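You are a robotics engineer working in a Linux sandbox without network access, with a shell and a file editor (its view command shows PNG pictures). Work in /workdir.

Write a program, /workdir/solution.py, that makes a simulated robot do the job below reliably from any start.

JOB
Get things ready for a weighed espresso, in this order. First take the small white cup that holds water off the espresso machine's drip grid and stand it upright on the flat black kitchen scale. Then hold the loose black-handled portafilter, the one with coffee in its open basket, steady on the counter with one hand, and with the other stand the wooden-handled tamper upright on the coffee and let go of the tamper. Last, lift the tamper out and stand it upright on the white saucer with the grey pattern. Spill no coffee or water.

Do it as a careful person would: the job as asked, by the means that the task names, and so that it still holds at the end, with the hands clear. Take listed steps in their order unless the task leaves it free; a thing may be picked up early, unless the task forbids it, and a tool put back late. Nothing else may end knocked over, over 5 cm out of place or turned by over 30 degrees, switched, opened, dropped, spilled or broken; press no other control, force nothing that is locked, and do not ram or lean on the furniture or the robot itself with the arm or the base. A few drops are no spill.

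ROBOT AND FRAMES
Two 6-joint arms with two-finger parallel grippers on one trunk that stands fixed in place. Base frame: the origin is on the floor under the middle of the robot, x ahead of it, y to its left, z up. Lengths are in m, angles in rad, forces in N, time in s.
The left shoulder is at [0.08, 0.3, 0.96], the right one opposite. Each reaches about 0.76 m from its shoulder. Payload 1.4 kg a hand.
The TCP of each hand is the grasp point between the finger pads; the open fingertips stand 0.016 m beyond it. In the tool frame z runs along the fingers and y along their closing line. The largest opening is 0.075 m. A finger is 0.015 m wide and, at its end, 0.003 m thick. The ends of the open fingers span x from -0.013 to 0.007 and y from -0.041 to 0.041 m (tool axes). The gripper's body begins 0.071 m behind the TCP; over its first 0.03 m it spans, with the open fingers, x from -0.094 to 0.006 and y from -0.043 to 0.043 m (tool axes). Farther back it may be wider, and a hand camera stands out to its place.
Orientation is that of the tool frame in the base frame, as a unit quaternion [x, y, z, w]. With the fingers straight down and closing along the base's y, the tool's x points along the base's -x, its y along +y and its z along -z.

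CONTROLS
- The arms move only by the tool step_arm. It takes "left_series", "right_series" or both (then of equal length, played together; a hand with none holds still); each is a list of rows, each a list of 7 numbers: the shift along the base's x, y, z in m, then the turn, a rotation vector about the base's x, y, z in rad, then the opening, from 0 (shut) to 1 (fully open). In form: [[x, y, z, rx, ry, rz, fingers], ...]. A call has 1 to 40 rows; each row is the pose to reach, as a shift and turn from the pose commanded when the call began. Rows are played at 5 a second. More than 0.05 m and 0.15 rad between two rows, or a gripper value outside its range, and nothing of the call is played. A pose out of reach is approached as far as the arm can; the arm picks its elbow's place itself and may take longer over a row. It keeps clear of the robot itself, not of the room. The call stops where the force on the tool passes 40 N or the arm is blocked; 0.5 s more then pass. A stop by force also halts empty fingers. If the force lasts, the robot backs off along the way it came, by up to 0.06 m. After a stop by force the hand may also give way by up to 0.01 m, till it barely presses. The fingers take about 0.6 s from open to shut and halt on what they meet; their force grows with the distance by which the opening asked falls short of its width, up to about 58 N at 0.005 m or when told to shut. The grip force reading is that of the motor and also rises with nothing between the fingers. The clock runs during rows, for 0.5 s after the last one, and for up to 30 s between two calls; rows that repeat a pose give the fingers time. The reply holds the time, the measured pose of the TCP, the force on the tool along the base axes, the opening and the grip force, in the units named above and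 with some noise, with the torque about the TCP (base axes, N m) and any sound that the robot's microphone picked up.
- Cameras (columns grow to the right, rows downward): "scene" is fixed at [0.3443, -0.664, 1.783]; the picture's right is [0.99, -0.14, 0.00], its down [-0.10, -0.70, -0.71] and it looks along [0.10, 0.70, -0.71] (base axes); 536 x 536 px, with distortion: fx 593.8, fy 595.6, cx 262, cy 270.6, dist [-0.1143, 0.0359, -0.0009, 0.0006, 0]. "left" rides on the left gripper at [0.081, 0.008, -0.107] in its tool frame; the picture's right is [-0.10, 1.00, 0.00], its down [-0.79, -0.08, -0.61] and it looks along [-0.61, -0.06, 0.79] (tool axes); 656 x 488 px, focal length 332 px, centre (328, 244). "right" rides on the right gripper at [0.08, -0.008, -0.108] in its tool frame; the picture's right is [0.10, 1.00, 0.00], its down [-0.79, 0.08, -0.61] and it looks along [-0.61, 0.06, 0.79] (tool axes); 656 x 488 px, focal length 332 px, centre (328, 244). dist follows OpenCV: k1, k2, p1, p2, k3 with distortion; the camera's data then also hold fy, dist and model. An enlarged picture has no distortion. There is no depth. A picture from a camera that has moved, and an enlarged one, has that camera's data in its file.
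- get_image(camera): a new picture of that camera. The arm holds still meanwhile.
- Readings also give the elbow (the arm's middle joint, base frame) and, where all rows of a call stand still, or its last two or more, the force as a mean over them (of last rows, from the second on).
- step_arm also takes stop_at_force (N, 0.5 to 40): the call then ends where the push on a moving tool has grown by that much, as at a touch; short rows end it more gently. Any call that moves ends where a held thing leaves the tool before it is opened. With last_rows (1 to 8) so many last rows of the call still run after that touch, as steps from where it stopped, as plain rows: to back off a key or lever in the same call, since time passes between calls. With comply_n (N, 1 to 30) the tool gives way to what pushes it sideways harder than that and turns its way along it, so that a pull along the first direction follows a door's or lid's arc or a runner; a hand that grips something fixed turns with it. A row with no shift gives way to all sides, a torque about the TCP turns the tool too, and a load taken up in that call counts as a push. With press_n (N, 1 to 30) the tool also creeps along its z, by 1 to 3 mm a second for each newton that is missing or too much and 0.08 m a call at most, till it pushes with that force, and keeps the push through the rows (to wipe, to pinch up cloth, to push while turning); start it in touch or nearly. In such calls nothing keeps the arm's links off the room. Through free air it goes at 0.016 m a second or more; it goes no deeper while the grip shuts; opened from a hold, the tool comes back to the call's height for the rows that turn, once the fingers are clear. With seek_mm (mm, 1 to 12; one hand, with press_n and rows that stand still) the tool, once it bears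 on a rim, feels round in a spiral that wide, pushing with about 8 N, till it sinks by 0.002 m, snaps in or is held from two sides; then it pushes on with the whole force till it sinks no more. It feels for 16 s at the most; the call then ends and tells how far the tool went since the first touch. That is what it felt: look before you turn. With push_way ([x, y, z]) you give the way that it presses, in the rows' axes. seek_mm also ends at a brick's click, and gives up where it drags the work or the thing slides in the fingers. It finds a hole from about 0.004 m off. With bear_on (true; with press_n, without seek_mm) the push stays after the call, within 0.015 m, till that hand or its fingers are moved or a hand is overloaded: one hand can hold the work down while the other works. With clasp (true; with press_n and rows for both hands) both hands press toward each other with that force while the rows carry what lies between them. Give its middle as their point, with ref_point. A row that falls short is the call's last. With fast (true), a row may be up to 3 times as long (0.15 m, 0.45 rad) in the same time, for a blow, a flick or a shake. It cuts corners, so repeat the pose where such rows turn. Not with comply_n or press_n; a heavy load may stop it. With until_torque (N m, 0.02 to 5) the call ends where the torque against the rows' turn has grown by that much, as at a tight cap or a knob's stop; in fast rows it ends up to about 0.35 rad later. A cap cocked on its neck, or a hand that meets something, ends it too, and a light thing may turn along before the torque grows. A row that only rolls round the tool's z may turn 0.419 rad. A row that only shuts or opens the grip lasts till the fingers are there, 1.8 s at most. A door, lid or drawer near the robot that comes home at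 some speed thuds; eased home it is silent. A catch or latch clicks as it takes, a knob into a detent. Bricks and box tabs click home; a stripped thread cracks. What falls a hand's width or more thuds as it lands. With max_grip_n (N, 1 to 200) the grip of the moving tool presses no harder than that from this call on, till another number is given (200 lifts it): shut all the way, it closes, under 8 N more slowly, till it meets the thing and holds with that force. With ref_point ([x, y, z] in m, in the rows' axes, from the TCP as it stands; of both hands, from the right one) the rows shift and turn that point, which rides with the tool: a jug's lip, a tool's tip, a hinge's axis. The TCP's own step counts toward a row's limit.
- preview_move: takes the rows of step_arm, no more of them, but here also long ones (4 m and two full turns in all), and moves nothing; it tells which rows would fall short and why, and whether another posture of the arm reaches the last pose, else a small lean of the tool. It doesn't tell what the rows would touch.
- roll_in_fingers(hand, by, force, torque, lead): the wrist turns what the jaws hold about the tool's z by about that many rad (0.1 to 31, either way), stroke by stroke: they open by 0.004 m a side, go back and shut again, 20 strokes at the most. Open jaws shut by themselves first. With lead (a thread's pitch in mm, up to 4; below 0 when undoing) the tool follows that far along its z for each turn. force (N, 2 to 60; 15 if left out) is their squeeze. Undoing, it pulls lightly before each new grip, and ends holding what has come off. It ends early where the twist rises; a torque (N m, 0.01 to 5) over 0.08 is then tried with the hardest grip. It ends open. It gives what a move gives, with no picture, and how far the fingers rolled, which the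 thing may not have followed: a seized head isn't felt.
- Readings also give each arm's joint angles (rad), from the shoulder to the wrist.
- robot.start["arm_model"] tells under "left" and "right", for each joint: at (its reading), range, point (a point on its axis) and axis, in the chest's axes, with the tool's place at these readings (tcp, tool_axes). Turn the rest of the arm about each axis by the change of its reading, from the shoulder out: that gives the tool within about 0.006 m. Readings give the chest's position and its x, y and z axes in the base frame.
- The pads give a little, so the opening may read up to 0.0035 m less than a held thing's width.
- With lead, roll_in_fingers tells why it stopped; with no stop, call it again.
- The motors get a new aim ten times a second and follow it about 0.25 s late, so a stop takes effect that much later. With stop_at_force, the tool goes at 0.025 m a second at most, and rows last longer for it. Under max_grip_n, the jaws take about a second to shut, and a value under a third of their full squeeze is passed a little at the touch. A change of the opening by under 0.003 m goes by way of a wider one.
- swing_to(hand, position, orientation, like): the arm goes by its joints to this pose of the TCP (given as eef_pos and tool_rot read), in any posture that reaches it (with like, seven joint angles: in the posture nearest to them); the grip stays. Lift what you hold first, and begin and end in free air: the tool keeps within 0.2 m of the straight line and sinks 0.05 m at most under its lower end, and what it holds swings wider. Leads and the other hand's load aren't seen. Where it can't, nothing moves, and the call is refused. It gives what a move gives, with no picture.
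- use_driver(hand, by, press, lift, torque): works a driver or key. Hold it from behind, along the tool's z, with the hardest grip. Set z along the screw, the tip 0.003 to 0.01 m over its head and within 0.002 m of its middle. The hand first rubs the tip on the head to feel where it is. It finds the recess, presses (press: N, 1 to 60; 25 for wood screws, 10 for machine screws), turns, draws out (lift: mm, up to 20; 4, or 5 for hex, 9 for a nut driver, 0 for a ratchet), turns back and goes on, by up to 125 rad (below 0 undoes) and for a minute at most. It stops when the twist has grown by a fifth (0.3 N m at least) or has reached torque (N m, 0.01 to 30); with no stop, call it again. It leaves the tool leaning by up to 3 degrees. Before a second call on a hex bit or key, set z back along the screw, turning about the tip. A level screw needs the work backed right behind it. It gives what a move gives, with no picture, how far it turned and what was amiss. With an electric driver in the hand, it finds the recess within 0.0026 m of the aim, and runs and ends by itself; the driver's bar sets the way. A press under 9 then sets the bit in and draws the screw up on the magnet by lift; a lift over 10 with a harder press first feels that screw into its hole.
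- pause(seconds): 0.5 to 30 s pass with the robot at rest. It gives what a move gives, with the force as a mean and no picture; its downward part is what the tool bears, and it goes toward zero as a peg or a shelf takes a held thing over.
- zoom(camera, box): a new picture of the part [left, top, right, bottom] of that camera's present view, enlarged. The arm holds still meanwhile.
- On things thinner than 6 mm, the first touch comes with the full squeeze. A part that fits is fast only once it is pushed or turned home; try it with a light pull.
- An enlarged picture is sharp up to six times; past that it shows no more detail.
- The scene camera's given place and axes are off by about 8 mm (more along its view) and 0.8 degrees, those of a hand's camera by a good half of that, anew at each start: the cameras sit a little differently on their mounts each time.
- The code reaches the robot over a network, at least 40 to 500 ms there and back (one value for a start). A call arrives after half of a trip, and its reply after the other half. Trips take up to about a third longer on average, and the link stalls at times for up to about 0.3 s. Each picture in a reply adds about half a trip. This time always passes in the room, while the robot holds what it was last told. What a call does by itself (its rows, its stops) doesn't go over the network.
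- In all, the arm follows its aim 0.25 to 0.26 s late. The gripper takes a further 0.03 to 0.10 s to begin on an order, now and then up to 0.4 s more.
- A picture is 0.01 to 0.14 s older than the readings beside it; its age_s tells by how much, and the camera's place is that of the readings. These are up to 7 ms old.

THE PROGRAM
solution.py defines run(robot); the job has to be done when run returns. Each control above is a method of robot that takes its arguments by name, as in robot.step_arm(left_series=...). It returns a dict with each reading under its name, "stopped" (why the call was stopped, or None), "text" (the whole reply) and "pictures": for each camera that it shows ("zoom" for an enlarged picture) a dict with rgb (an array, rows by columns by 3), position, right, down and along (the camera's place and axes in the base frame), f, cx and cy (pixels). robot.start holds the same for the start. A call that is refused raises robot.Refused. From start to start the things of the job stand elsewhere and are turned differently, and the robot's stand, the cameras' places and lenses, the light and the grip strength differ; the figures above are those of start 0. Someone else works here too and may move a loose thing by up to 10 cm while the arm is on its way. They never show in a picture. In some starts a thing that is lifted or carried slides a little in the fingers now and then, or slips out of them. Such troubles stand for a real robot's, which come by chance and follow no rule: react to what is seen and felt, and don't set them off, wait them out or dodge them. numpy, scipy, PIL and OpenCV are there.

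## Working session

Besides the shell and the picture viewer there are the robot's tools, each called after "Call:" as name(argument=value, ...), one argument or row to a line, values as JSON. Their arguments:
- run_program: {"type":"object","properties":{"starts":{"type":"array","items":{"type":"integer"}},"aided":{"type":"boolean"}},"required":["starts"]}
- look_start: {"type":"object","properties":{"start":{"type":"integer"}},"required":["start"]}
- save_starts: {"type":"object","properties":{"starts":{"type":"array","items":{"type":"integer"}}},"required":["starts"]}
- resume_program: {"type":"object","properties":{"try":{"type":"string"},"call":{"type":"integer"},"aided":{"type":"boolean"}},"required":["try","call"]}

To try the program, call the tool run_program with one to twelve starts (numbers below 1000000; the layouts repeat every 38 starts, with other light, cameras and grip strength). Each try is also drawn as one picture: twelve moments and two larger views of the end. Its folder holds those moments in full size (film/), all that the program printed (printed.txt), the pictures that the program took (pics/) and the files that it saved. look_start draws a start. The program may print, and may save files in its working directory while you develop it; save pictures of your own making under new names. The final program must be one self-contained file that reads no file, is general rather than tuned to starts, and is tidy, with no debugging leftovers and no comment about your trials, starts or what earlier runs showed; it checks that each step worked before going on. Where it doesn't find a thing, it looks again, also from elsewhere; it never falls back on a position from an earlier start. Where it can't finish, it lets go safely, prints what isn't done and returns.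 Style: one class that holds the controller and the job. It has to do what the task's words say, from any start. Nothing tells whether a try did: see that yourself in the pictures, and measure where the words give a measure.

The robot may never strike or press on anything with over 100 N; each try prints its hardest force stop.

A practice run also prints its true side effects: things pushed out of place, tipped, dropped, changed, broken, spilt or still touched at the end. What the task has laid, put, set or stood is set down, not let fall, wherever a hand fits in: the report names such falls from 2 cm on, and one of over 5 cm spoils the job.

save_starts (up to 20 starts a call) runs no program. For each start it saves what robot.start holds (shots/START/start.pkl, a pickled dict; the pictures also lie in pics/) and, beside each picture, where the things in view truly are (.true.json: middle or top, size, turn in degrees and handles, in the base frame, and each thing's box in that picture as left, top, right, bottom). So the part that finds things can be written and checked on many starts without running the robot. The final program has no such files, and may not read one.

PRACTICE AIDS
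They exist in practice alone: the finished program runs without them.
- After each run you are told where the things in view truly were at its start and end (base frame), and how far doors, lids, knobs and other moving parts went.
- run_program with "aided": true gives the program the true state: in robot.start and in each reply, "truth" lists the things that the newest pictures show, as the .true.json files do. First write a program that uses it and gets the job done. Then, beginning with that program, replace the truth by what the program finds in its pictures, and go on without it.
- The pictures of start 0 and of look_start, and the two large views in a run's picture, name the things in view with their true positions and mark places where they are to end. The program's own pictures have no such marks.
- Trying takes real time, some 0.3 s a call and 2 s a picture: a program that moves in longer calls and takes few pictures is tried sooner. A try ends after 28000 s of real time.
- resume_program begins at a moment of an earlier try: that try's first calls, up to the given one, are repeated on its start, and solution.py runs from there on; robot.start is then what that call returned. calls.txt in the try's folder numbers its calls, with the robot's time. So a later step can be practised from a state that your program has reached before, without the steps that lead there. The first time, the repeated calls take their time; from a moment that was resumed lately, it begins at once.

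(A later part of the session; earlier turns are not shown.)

```bash
cd /workdir/dev && wc -l *.py && cat geo.py && cat core.py
```

```text
  398 core.py
   69 debug.py
  135 geo.py
  518 job.py
   31 kin.py
   56 lib.py
    8 main_aided.py
   38 mock.py
   17 offline.py
   14 ortho.py
   11 rec.py
  227 see.py
   58 things.py
   10 truth.py
  121 vis.py
 1711 total
import numpy as np
from scipy.spatial.transform import Rotation

X, Y, Z = np.eye(3)
DEG = np.pi / 180

# The arms: link lengths, joint ranges and the give of each joint under its friction.
SIDE = {'left': 1, 'right': -1}
OTHER = {'left': 'right', 'right': 'left'}
UPPER, FORE, ELBOW_BEND, WRIST, TOOL, TOOL_OFFSET = .264, .2523, .2404, .074, .1663, .044
LOW = np.array([-2.583, -1.536, .035, -1.536, .035, -2.06])
HIGH = np.array([3.019, 2.06, 3.054, 1.536, 3.107, 2.06])
PLAY = np.array([.004, .009, .0085, .0085, .005, .005])
OPENING = .075

# Balls that cover the hand: x, y, z in the tool frame and radius. The finger's y counts from its pad.
FINGER_BALLS = np.array([(1, 2, 10, 6), (-3, 2, 0, 9), (-8, 4, -13, 13), (-4, 8, -30, 13), (-24, 8, -30, 14),
                         (-7, 12, -55, 16), (-35, 12, -55, 16), (-60, 12, -62, 16), (-82, 12, -65, 13)]) / 1000
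HAND_BALLS = np.array([(x, y, -82, 18) for x in (-12, -44, -78) for y in (-28, 0, 28)]
                      + [(-44, 0, z, 32) for z in (-110, -135, -160, -185)]
                      + [(x, 0, -124, 9) for x in (0, 18, 36, 54)] + [(84, 0, -111, 14)]) / 1000
FINGERS = 2 * len(FINGER_BALLS)


def norm(v):
    return np.linalg.norm(v, axis=-1)


def unit(v):
    return v / np.maximum(norm(v), 1e-12)[..., None]


def vec(*parts):
    return np.stack(np.broadcast_arrays(*parts), -1).astype(float)


def heading(yaw):
    return vec(np.cos(yaw), np.sin(yaw), 0)


def turn(rotvec):
    rotvec = np.asarray(rotvec, float)
    return Rotation.from_rotvec(rotvec.reshape(-1, 3)).as_matrix().reshape(*rotvec.shape, 3)


def bearing(v):
    return np.arctan2(v[..., 1], v[..., 0])


def rotvec(rot):
    return Rotation.from_matrix(rot).as_rotvec()


def apply(rot, v):
    return np.einsum('...ij,...j->...i', rot, v)


def grid(*axes):
    return [a.ravel() for a in np.meshgrid(*axes, indexing='ij')]


def aim(yaw, pitch):
    """The tool's axes with the fingers pitched below the level, closing level, and the camera underneath."""
    yaw, pitch = np.broadcast_arrays(yaw, pitch)
    z = heading(yaw) * np.cos(pitch)[..., None] - Z * np.sin(pitch)[..., None]
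    y = heading(yaw + np.pi / 2)
    return np.stack([np.cross(y, z), y, z], -1)


def forward(hand, q):
    """The TCP, the tool's axes and the joints' centres for joint angles q."""
    side, q = SIDE[hand], np.moveaxis(np.asarray(q), -1, 0)
    out = heading(-side * q[0])

    def link(angle):
        return out * np.sin(angle)[..., None] + Z * np.cos(angle)[..., None]

    slope = q[1] + q[2] + q[3]
    shoulder = vec(.06, .3 * side, .96) + .02 * out
    elbow = shoulder + UPPER * link(q[1])
    wrist = elbow + FORE * link(q[1] + q[2] - ELBOW_BEND)
    neck = wrist + WRIST * link(slope)
    rot = aim(-side * q[0], slope - np.pi / 2) @ turn(vec(side * (np.pi / 2 - q[4]), 0, 0)) @ turn(vec(0, 0, -side * q[5]))
    tcp = neck + apply(rot, vec(TOOL_OFFSET, 0, TOOL))
    return tcp, rot, (shoulder, elbow, wrist - .245 * link(q[1] + q[2]), wrist, neck, link(slope - np.pi / 2))


def inverse(hand, tcp, rot):
    """The joint angles for a pose, and the reach that the arm has to spare there (below 0: none)."""
    side = SIDE[hand]
    neck = tcp - apply(rot, vec(TOOL_OFFSET, 0, TOOL)) - vec(.06, .3 * side, .96)
    yaw = np.arctan2(neck[..., 1], neck[..., 0])
    slope = (np.arctan2((rot[..., 2] * heading(yaw)).sum(-1), rot[..., 2, 2]) + np.pi / 2) % (2 * np.pi) - np.pi / 2
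    out, up = norm(neck[..., :2]) - .02 - WRIST * np.sin(slope), neck[..., 2] - WRIST * np.cos(slope)
    span = np.hypot(out, up)
    bend = np.arccos(np.clip((span ** 2 - UPPER ** 2 - FORE ** 2) / (2 * UPPER * FORE), -1, 1))
    lift = np.arctan2(out, up) - np.arctan2(FORE * np.sin(bend), UPPER + FORE * np.cos(bend))
    rest = np.swapaxes(aim(yaw, slope - np.pi / 2), -1, -2) @ rot
    q = vec(-side * yaw, lift, bend + ELBOW_BEND, slope - lift - bend - ELBOW_BEND,
            np.pi / 2 - side * np.arctan2(-rest[..., 1, 2], rest[..., 2, 2]),
            -side * np.arctan2(-rest[..., 0, 1], rest[..., 0, 0]))
    ranges = np.minimum(q - LOW, HIGH - q).min(-1)
    return q, np.min([UPPER + FORE - span, ranges * .1, (norm(neck[..., :2]) - .06) * .5, (1.3 - abs(q[..., 4] - np.pi / 2)) * .1], 0)


def balls(hand, q, width):
    """Centres and radii of the balls that cover the fingers, the hand and the arm, in that order."""
    tcp, rot, (shoulder, elbow, heel, wrist, neck, back) = forward(hand, q)
    finger = FINGER_BALLS + (0, width / 2, 0, 0)
    tool = np.r_[finger, finger * (1, -1, 1, 1), HAND_BALLS]
    arm = [(neck + .05 * back, .038), (neck + .07 * back, .038), (wrist, .045), ((wrist + neck) / 2, .042), (elbow, .045)]
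    arm += [(heel + (wrist - heel) * t, .038) for t in (0, .2, .4, .6, .8)]
    arm += [(shoulder + (elbow - shoulder) * t, .038) for t in (.3, .55, .8)]
    centres = tcp[..., None, :] + tool[:, :3] @ np.swapaxes(rot, -1, -2)
    return np.concatenate([centres, np.stack([c for c, _ in arm], -2)], -2), np.r_[tool[:, 3], [r for _, r in arm]]


def block(low, high):
    low, high = np.array(low, float), np.array(high, float)
    return (low + high) / 2, np.eye(3), abs(high - low) / 2, 0.


def rod(a, b, radius):
    a, b = np.array(a, float), np.array(b, float)
    z = unit(b - a)
    x = unit(np.cross(z, (.6, .8, .1)))
    return (a + b) / 2, np.c_[x, np.cross(z, x), z], vec(0, 0, norm(b - a) / 2), radius


def distance(solid, points):
    """The signed distance from a block or a rod."""
    centre, axes, half, radius = solid
    d = abs((points - centre) @ axes) - half
    side = np.hypot(np.maximum(d[..., 0], 0), np.maximum(d[..., 1], 0)) + np.minimum(np.maximum(d[..., 0], d[..., 1]), 0) - radius
    return np.hypot(np.maximum(side, 0), np.maximum(d[..., 2], 0)) + np.minimum(np.maximum(side, d[..., 2]), 0)
from things import *
from scipy.sparse.csgraph import dijkstra

CAMERAS = ('scene', 'left', 'right')
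FINGER = np.array([(6.5, 23.2, -52.7), (6.5, 21.7, -48), (6.5, 15.7, -33.6), (6.5, 11.5, -23.6), (6.5, 7.7, -14.9),
                   (6.5, 5.6, -5.2), (6.5, 4, 5), (6.5, 2, 14.8), (3, 0, 14.7), (-4.4, 0, 13.3), (-8.9, 0, 8.7),
                   (-16, 0, .9), (-25.3, 0, -13.1), (-33.5, 0, -26.1)]) / 1000


def between(a, b, t):
    """The poses at the fractions t of the straight way from pose a to pose b."""
    t = np.asarray(t)[:, None]
    return a[0] + (b[0] - a[0]) * t, turn(rotvec(b[1] @ a[1].T) * t) @ a[1]


def stride(a, b):
    """The length of the way between two poses, a radian counting as 0.2 m."""
    return max(norm(b[0] - a[0]), .2 * norm(rotvec(b[1] @ a[1].T)))


def posed(solids, place, rot):
    return [(place + rot @ centre, rot @ axes, half, radius) for centre, axes, half, radius in solids]


def skin(solids):
    """Points spread over the mantles of rods."""
    ring = heading(np.arange(8) * np.pi / 4)
    return np.concatenate([centre + (ring * radius + z * Z) @ axes.T for centre, axes, half, radius in solids
                           for z in np.linspace(-half[2], half[2], 2 + int(half[2] / .025))])


class Trouble(Exception):
    """A step didn't work."""


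class Core:
    def __init__(self, robot):
        self.robot, self.read = robot, dict(robot.start)
        self.rng = np.random.default_rng(0)
        self.opening = dict.fromkeys(SIDE, 1.)
        self.lag = {hand: np.zeros(6) for hand in SIDE}
        self.held = dict.fromkeys(SIDE)
        self.slot = {name: slice(6 * i, 6 * i + 6) for i, name in enumerate([*CAMERAS, *THINGS])}
        self.belief, self.cov = {}, np.zeros((6 * len(self.slot),) * 2)
        self.mount = {}
        self.restart('scene', np.zeros(3), np.eye(3), vec(.009, .009, .009, .014, .014, .014))
        for hand in SIDE:
            self.restart(hand, np.zeros(3), np.eye(3), vec(.008, .008, .008, .045, .045, .03))
            view, (tcp, rot) = make_view(robot.start['pictures'][hand]), self.reading(hand)
            self.mount[hand] = SimpleNamespace(eye=(view.eye - tcp) @ rot, axes=view.axes @ rot, shift=np.zeros(3), quality=0)
            self.view(hand, robot.start['pictures'][hand])

    # What is known: each camera's error and each thing's pose, six numbers each, in one Kalman filter.

    def restart(self, name, place, rot, spread):
        at = self.slot[name]
        self.belief[name], self.cov[at], self.cov[:, at] = (place, rot), 0, 0
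        self.cov[at, at] = np.diag(spread ** 2)

    def reading(self, hand):
        return np.array(self.read[hand + '_eef_pos']), Rotation.from_quat(self.read[hand + '_tool_rot']).as_matrix()

    def width(self, hand):
        return self.read[hand + '_gripper_width']

    def pose(self, name):
        """The place and axes of a hand's tool or of a thing."""
        place, rot = self.belief[name]
        if name in SIDE:
            tcp, axes = self.reading(name)
            return tcp + place, rot @ axes
        return place, rot

    def sensitivity(self, view, name):
        """How the pose at which a view shows a thing depends on the state."""
        slopes = np.zeros((6, len(self.cov)))
        slopes[:, self.slot[name]] = np.eye(6)
        slopes[:, self.slot[view.camera]] = -np.eye(6)
        slopes[:3, self.slot[view.camera]][:, 3:] = np.cross(np.eye(3), self.pose(name)[0] - view.pivot)
        return slopes

    def learn(self, view, name, found):
        place, rot = self.pose(name)
        ray = found.place - view.eye
        noise = found.cov + np.diag(vec(.0003, .0003, .0003, .02, .02, .02) ** 2)
        noise[:3, :3] += np.outer(ray, ray) * .008 ** 2 + np.eye(3) * (ray @ ray) * .003 ** 2
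        slopes = self.sensitivity(view, name)
        gain = self.cov @ slopes.T @ np.linalg.inv(slopes @ self.cov @ slopes.T + noise)
        steps = gain @ np.r_[found.place - place, rotvec(found.rot @ rot.T)]
        for key, (place, rot) in self.belief.items():
            step = steps[self.slot[key]]
            self.belief[key] = place + step[:3], turn(step[3:]) @ rot
        self.cov -= gain @ slopes @ self.cov
        self.cov = (self.cov + self.cov.T) / 2
        self.correct(view)

    # Seeing

    def view(self, camera, picture=None):
        view = make_view(picture or self.robot.get_image(camera=camera)['pictures'][camera])
        view.camera, view.given = camera, (view.eye, view.axes, view.eye)
        if camera in SIDE:
            mount, eye, rot = self.mount[camera], view.eye, view.axes.T @ self.mount[camera].axes
            view.eye, view.axes = mount.eye + mount.shift, mount.axes
            if mount.quality < .8 and self.opening[camera] == 1:
                self.calibrate(view)
            finger = np.r_[FINGER, [(-.05, 0, -.06), (.0065, .026, -.072)]] + Y * self.width(camera) / 2
            palm = np.array([(.007, .07, -.062), (.007, -.07, -.062), (-.03, -.07, -.1), (-.03, .07, -.1)])
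            for part in finger, finger * (1, -1, 1), palm:
                cv2.fillPoly(view.free, [np.rint(project(view, part)).astype(np.int32)], 0)
            view.free = cv2.erode(view.free, np.ones((9, 9)))
            view.given = eye + rot @ mount.shift, view.axes @ rot.T, eye - rot @ mount.eye
        self.correct(view)
        return view

    def correct(self, view):
        eye, axes, pivot = view.given
        shift, rot = self.belief[view.camera]
        view.pivot = pivot + shift
        view.eye, view.axes = view.pivot + rot @ (eye - pivot), axes @ rot.T

    def calibrate(self, view):
        """Finds how a hand's camera sits on its mount, from the outline of the open fingers."""
        mount = self.mount[view.camera]
        line = FINGER + Y * self.width(view.camera) / 2
        points = (line[:-1, None] + np.diff(line, axis=0)[:, None] * np.arange(.125, 1, .25)[:, None]).reshape(-1, 3)
        outs = unit(np.cross(points - mount.eye, np.repeat(np.diff(line, axis=0), 4, 0)))
        points, outs = np.r_[points, points * (1, -1, 1)], np.r_[outs, outs * (1, -1, 1)]
        view.eye, fixed = mount.eye, vec(.005, .005, .005, 1e-5, 1e-5, 1e-5)
        for step in align(view, points, outs, np.zeros(3), np.diag(fixed ** 2), self.rng):
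            found = fit(view, lambda place, rot: (points + place, outs, 1), step[:3], np.eye(3), fixed)
            if found.quality > mount.quality:
                mount.shift, mount.quality = -found.place, found.quality
        view.eye = mount.eye + mount.shift

    def hidden(self, view, points, name):
        """Which points of a thing the arms or other things hide."""
        way = view.eye - points
        length, way = norm(way), unit(way)
        rays = points[:, None] + way[:, None] * np.minimum(np.geomspace(.006, .6, 32), length[:, None] - .02)[..., None]
        hidden = np.any([(distance(solid, rays) < 0).any(1) for solid in [self.counter(), *self.solids([name], False)]], 0)
        for hand in set(SIDE) - {view.camera}:
            centres, radii = self.body(hand)
            along = np.clip(((centres - points[:, None]) * way[:, None]).sum(-1), 0, length[:, None])
            hidden |= (norm(points[:, None] + way[:, None] * along[..., None] - centres) < radii).any(1)
        return hidden

    def edges(self, view, name):
        def edges(place, rot):
            points, outs = outline(THINGS[name], (view.eye - place) @ rot, max(.4 * THINGS[name].gap, 2 * norm(view.eye - place) / view.focus[0]))
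            points, outs = place + points @ rot.T, outs @ rot.T
            seen = (sample(view.free, project(view, points)) > .99) & ~self.hidden(view, points, name)
            return points[seen], outs[seen], seen.mean()
        return edges

    def match(self, view, name, place, rot, cov):
        """The best fit of a thing's model near a pose, or None. Its merit falls with its distance from that pose."""
        edges, matches = self.edges(view, name), []
        points, outs, _ = edges(place, rot)
        for step in align(view, points, outs, place, cov, self.rng) if len(points) > 15 else []:
            found = fit(view, edges, place + step[:3], turn(step[3:]) @ rot, 2 * np.sqrt(np.diag(cov)))
            if found and found.share > .7 * THINGS[name].share:
                step = np.r_[found.place - place, rotvec(found.rot @ rot.T)]
                found.quality += THINGS[name].credit
                found.merit = found.quality - .008 * step @ np.linalg.solve(cov + found.cov, step)
                matches.append(found)
        best = max(matches, key=lambda found: found.merit, default=None)
        self.note(view, name, matches, best)
        return best

    def detect(self, view, name, centre, span):
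        """The best match of a thing's colours and edges within span of centre (x, y, z, yaw), or None."""
        model, best = THINGS[name], None
        gap = model.gap * np.clip(norm(centre[:3] - view.eye) / .4, .6, 1)
        tilt = np.sqrt(np.diag(self.cov)[self.slot[view.camera]][3:5].max()) + .01
        for place, score in search(view, model.probes, centre, span, gap, self.rng):
            ray = place[:3] - view.eye
            cov = np.diag(vec(.005, .005, .005, tilt, tilt, model.twist) ** 2)
            cov[:3, :3] += np.outer(ray, ray) * min(.05, norm(span[:3]) / norm(ray) / 2) ** 2 * (view.camera in SIDE)
            found = score > .2 and self.match(view, name, place[:3], turn(place[3] * Z), cov)
            if found and found.quality > .7 + .08 * (name == 'cup' and view.camera == 'scene') and score > .25 * found.share:
                found.merit += .4 * score
                best = max(best or found, found, key=lambda found: found.merit)
                if found.merit > 1.1:
                    break
        return best

    def note(self, *a):
        pass

    def look(self, view, name, about=False):
        """Looks for a thing where it should be, and if asked round about. Tells whether it was found; None if that place is out of sight."""
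        place, rot = self.pose(name)
        if self.edges(view, name)(place, rot)[2] < THINGS[name].share:
            return None
        slopes = self.sensitivity(view, name)
        cov = slopes @ self.cov @ slopes.T + np.diag(vec(.002, .002, .002, .015, .015, .03) ** 2)
        found = self.match(view, name, place, rot, cov * 1.5)
        if not found or found.quality < .8:
            loose = vec(.008, .008, .008, .15, .15, .15) if name in self.held.values() else vec(.01, .01, .003, .02, .02, THINGS[name].twist * 2)
            wider = self.match(view, name, place, rot, cov * 1.5 + np.diag(loose ** 2))
            if wider and (not found or wider.quality > found.quality + .08):
                found = wider
        if about and (not found or found.quality < .7):
            span = np.r_[3 * np.sqrt(np.diag(cov))[:3] + (.1, .1, 0), THINGS[name].swing]
            found = self.detect(view, name, np.r_[place, bearing(rot[:, 0])], span) or found
        if not found or found.quality < .62:
            return False
        miss = np.r_[found.place - place, rotvec(found.rot @ rot.T)]
        if miss @ np.linalg.solve(cov + found.cov, miss) > 16:
            if found.quality < .7:
                return False
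            self.log('   MOVED', name, miss)
            self.doubt(name, *2 * miss * (1 if name in self.held.values() else vec(1, 1, 0, 0, 0, 1)))
        self.learn(view, name, found)
        return True

    def find(self, view, name):
        """Searches a view for a thing whose place is unknown, in the part of the room where it belongs."""
        model = THINGS[name]
        x, y, dx, dy = model.haunt
        centre = vec(x, y, model.height) + (COUNTER * Z if name == 'machine' else self.pose('machine')[0])
        found = self.detect(view, name, np.r_[centre, 0], vec(dx, dy, .02 * (view.camera in SIDE), model.swing))
        if found:
            self.put(name, np.r_[found.place[:2], COUNTER + model.height], found.rot, .1)
            self.learn(view, name, found)
        return bool(found)

    def doubt(self, name, *spread):
        self.cov[self.slot[name], self.slot[name]] += np.diag(np.square(spread))

    def put(self, name, place, rot, spread):
        """Starts the estimate of a standing thing afresh."""
        self.restart(name, place, turn(bearing(rot[:, 0]) * Z), vec(spread, spread, *THINGS[name].rest, spread * 10))

    # Reach and room

    def joints(self, hand, place, rot):
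        """The joint readings that bring the tool to a pose, and the reach to spare."""
        shift, error = self.belief[hand]
        return inverse(hand, place - shift, error.T @ rot)

    def body(self, hand):
        return balls(hand, inverse(hand, *self.pose(hand))[0], self.width(hand))

    def solids(self, skip=(), room=True):
        solids = [solid for name in THINGS if name in self.belief and name not in skip
                  for solid in posed(THINGS[name].solids, *self.pose(name))]
        if room:
            solids += [block((-.15, -.42, .8), (.13, .42, .91)), rod((-.1, 0, .9), (-.1, 0, 2), .03)]
            solids += posed(ROOM, *self.pose('machine')) if 'machine' in self.belief else []
        return solids

    def clearance(self, hand, places, rots, skip=(), width=None, more=(), alone=False):
        """The least gap that the arm and its load keep at each pose; -1 where the pose is out of reach."""
        held = self.held[hand]
        spare = self.joints(hand, places, rots)[1]
        reached = spare > -.005
        places, rots = places[reached], rots[reached]
        centres, radii = balls(hand, inverse(hand, places, rots)[0], self.width(hand) if width is None else width)
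        low = np.where(np.arange(len(radii)) < FINGERS, .012, 0)
        if held:
            tcp, rot = self.pose(hand)
            load = (skin(posed(THINGS[held].solids, *self.pose(held))) - tcp) @ rot
            centres = np.concatenate([centres, places[:, None] + load @ np.swapaxes(rots, 1, 2)], 1)
            radii, low, skip = np.r_[radii, np.zeros(len(load))], np.r_[low, np.full(len(load), .014)], [*skip, held]
        gaps = np.minimum(spare[reached] * 2, (distance(self.counter(), centres) - radii + low).min(1, initial=1))
        solids = self.solids(skip) + list(more)
        if not alone:
            solids += [(centre, None, None, radius + .01) for centre, radius in zip(*self.body(OTHER[hand]))]
        box = centres.min((0, 1), initial=9), centres.max((0, 1), initial=-9)
        for solid in solids:
            size = solid[3] + (0 if solid[2] is None else norm(solid[2]))
            if norm(solid[0] - np.clip(solid[0], *box)) < size + .1:
                apart = norm(centres - solid[0]) - size if solid[2] is None else distance(solid, centres)
                gaps = np.minimum(gaps, (apart - radii).min(1))
        result = np.full(len(spare), -1.)
        result[reached] = gaps
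        return result

    def counter(self):
        front = self.pose('machine')[0][0] + COUNTER_FRONT if 'machine' in self.belief else .25
        return block((front, -3, .3), (2, 3, COUNTER))

    def route(self, hand, goal, skip=()):
        """A chain of poses that leads clear of everything to a goal, or None."""
        start, count = self.pose(hand), 150
        places, rots = between(start, goal, self.rng.uniform(0, 1, count))
        wide = self.rng.uniform(.1, 1, (count, 1))
        shifts = self.rng.normal((-.03, 0, .05), (.1, .08, .07), (count, 3)) * wide
        if self.held[hand]:
            shifts[:, 2] *= self.rng.uniform(0, 1, count)
        else:
            rots = turn(rots[..., 1] * self.rng.normal(0, .4, (count, 1)) * wide) @ rots
        places, rots = places + shifts, turn(Z * self.rng.normal(0, .5, (count, 1)) * wide) @ rots
        places, rots = np.r_[[start[0], goal[0]], places], np.r_[[start[1], goal[1]], rots]
        gaps = self.clearance(hand, places, rots, skip)
        if gaps[1] < -.006:
            return None
        need = min(.01, gaps[1] - .003)
        keep = np.r_[True, True, gaps[2:] > .015]
        nodes, gaps = list(zip(places[keep], rots[keep])), gaps[keep]

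        def toll(gap):
            return 1 + 6 * np.clip(1 - gap / .035, 0, 1) ** 2

        cosine = (np.einsum('aij,bij->ab', rots[keep], rots[keep]) - 1) / 2
        lengths = np.maximum(norm(places[keep][:, None] - places[keep]), .2 * np.arccos(np.clip(cosine, -1, 1)))
        costs, checked = lengths + .04, set()
        while len(checked) < 400:
            total, before = dijkstra(costs, indices=0, return_predecessors=True)
            if np.isinf(total[1]):
                break
            chain = [1]
            while chain[0]:
                chain.insert(0, before[chain[0]])
            fresh = set(zip(chain, chain[1:])) - checked
            if not fresh:
                return [nodes[i] for i in chain]
            for a, b in fresh:
                t = np.linspace(0, 1, int(lengths[a, b] / .012) + 3)
                along = self.clearance(hand, *between(nodes[a], nodes[b], t), skip)
                bound = np.minimum(need, gaps[0] - .003 + .1 * t * lengths[a, b]) if a == 0 else need
                costs[a, b] = lengths[a, b] * toll(along).mean() + .04 if (along >= bound).all() else np.inf
            checked |= fresh
        return None

    # Moving

    def send(self, hand, rows, **options):
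        """One call of step_arm; what the hand carries goes along, and both grow less certain."""
        joints, (tcp, rot) = np.array(self.read[hand + '_joint angles']), self.pose(hand)
        reply = self.robot.step_arm(**{hand + '_series': np.asarray(rows, float).tolist()}, **options)
        self.read.update(reply)
        if reply['stopped']:
            self.lag[hand] = np.zeros(6)
        at, drift = self.slot[hand], vec(.004, .004, .004, .01, .01, .01) ** 2
        travel = min(2, abs(self.read[hand + '_joint angles'] - joints).sum())
        noise = np.zeros((len(self.cov), 6))
        noise[at] = np.diag(drift * travel * (np.diag(self.cov[at, at]) < drift * 5)) ** .5
        if self.held[hand]:
            load, (place, axes) = self.slot[self.held[hand]], self.pose(self.held[hand])
            change = self.pose(hand)[1] @ rot.T
            self.belief[self.held[hand]] = self.pose(hand)[0] + change @ (place - tcp), change @ axes
            slopes = np.eye(len(self.cov))
            slopes[load, load] = np.kron(np.eye(2), change)
            slopes[load, at] = np.eye(6) - slopes[load, load]
            self.cov, noise[load] = slopes @ self.cov @ slopes.T, noise[at]
            self.doubt(self.held[hand], .001, .001, .001, .015, .015, .015)
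        self.cov += noise @ noise.T
        return reply['stopped']

    def follow(self, hand, chain, pace):
        """Plays a chain of poses, each joint led by its play."""
        marks = np.cumsum([0] + [stride(a, b) + 1e-9 for a, b in zip(chain, chain[1:])])
        count = int(marks[-1] / pace * 1.25) + 1
        speed = np.minimum(np.minimum(np.arange(count) + 1, count - np.arange(count)), max(1, min(4, count / 5)))
        ways = np.cumsum(speed) / speed.sum() * marks[-1]
        legs = np.clip(np.searchsorted(marks, ways) - 1, 0, len(chain) - 2)
        poses = [between(chain[i], chain[i + 1], [(way - marks[i]) / (marks[i + 1] - marks[i])]) for i, way in zip(legs, ways)]
        targets = self.joints(hand, *map(np.concatenate, zip(*poses)))[0]
        q = inverse(hand, *self.reading(hand))[0]
        for part in np.array_split(targets, len(targets) // 38 + 1):
            tcp, rot, _ = forward(hand, q + self.lag[hand])
            rows = []
            for target in part:
                going = abs(target - q) > .0008
                self.lag[hand], q = np.where(going, np.sign(target - q) * PLAY, self.lag[hand]), np.where(going, target, q)
                place, axes, _ = forward(hand, q + self.lag[hand])
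                rows.append([*(place - tcp), *rotvec(axes @ rot.T), self.opening[hand]])
            if self.send(hand, rows + rows[-1:]):
                raise Trouble(f'the {hand} arm was {self.read["stopped"]}')

    def move(self, hand, place, rot=None, pace=.008, within=.003):
        """Goes straight to a pose and takes up what the soft joints leave."""
        goal = place, self.pose(hand)[1] if rot is None else rot
        for tries in range(4):
            tcp, rot = self.pose(hand)
            if stride((place + (tcp - place) * (1, 1, .6), rot), goal) < within * (1 + tries / 3):
                break
            self.follow(hand, [(tcp, rot), goal], pace)

    def way(self, hand, goal, skip=()):
        chain = self.route(hand, goal, skip) or self.route(hand, goal, skip)
        if not chain:
            raise Trouble(f'the {hand} arm finds no clear way')
        return chain

    def travel(self, hand, place, rot):
        if stride(self.pose(hand), (place, rot)) > .015:
            self.follow(hand, self.way(hand, (place, rot)), .022)

    def fingers(self, hand, width, force=200):
        self.opening[hand] = width / OPENING
        self.send(hand, [[0] * 6 + [self.opening[hand]]] * (6 if force < 200 else 2), max_grip_n=force)

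    def park(self, hand, yaw=0, pitch=60 * DEG):
        self.travel(hand, vec(.06, .3 * SIDE[hand], 1.13) + .25 * heading(yaw), aim(yaw, pitch))
```

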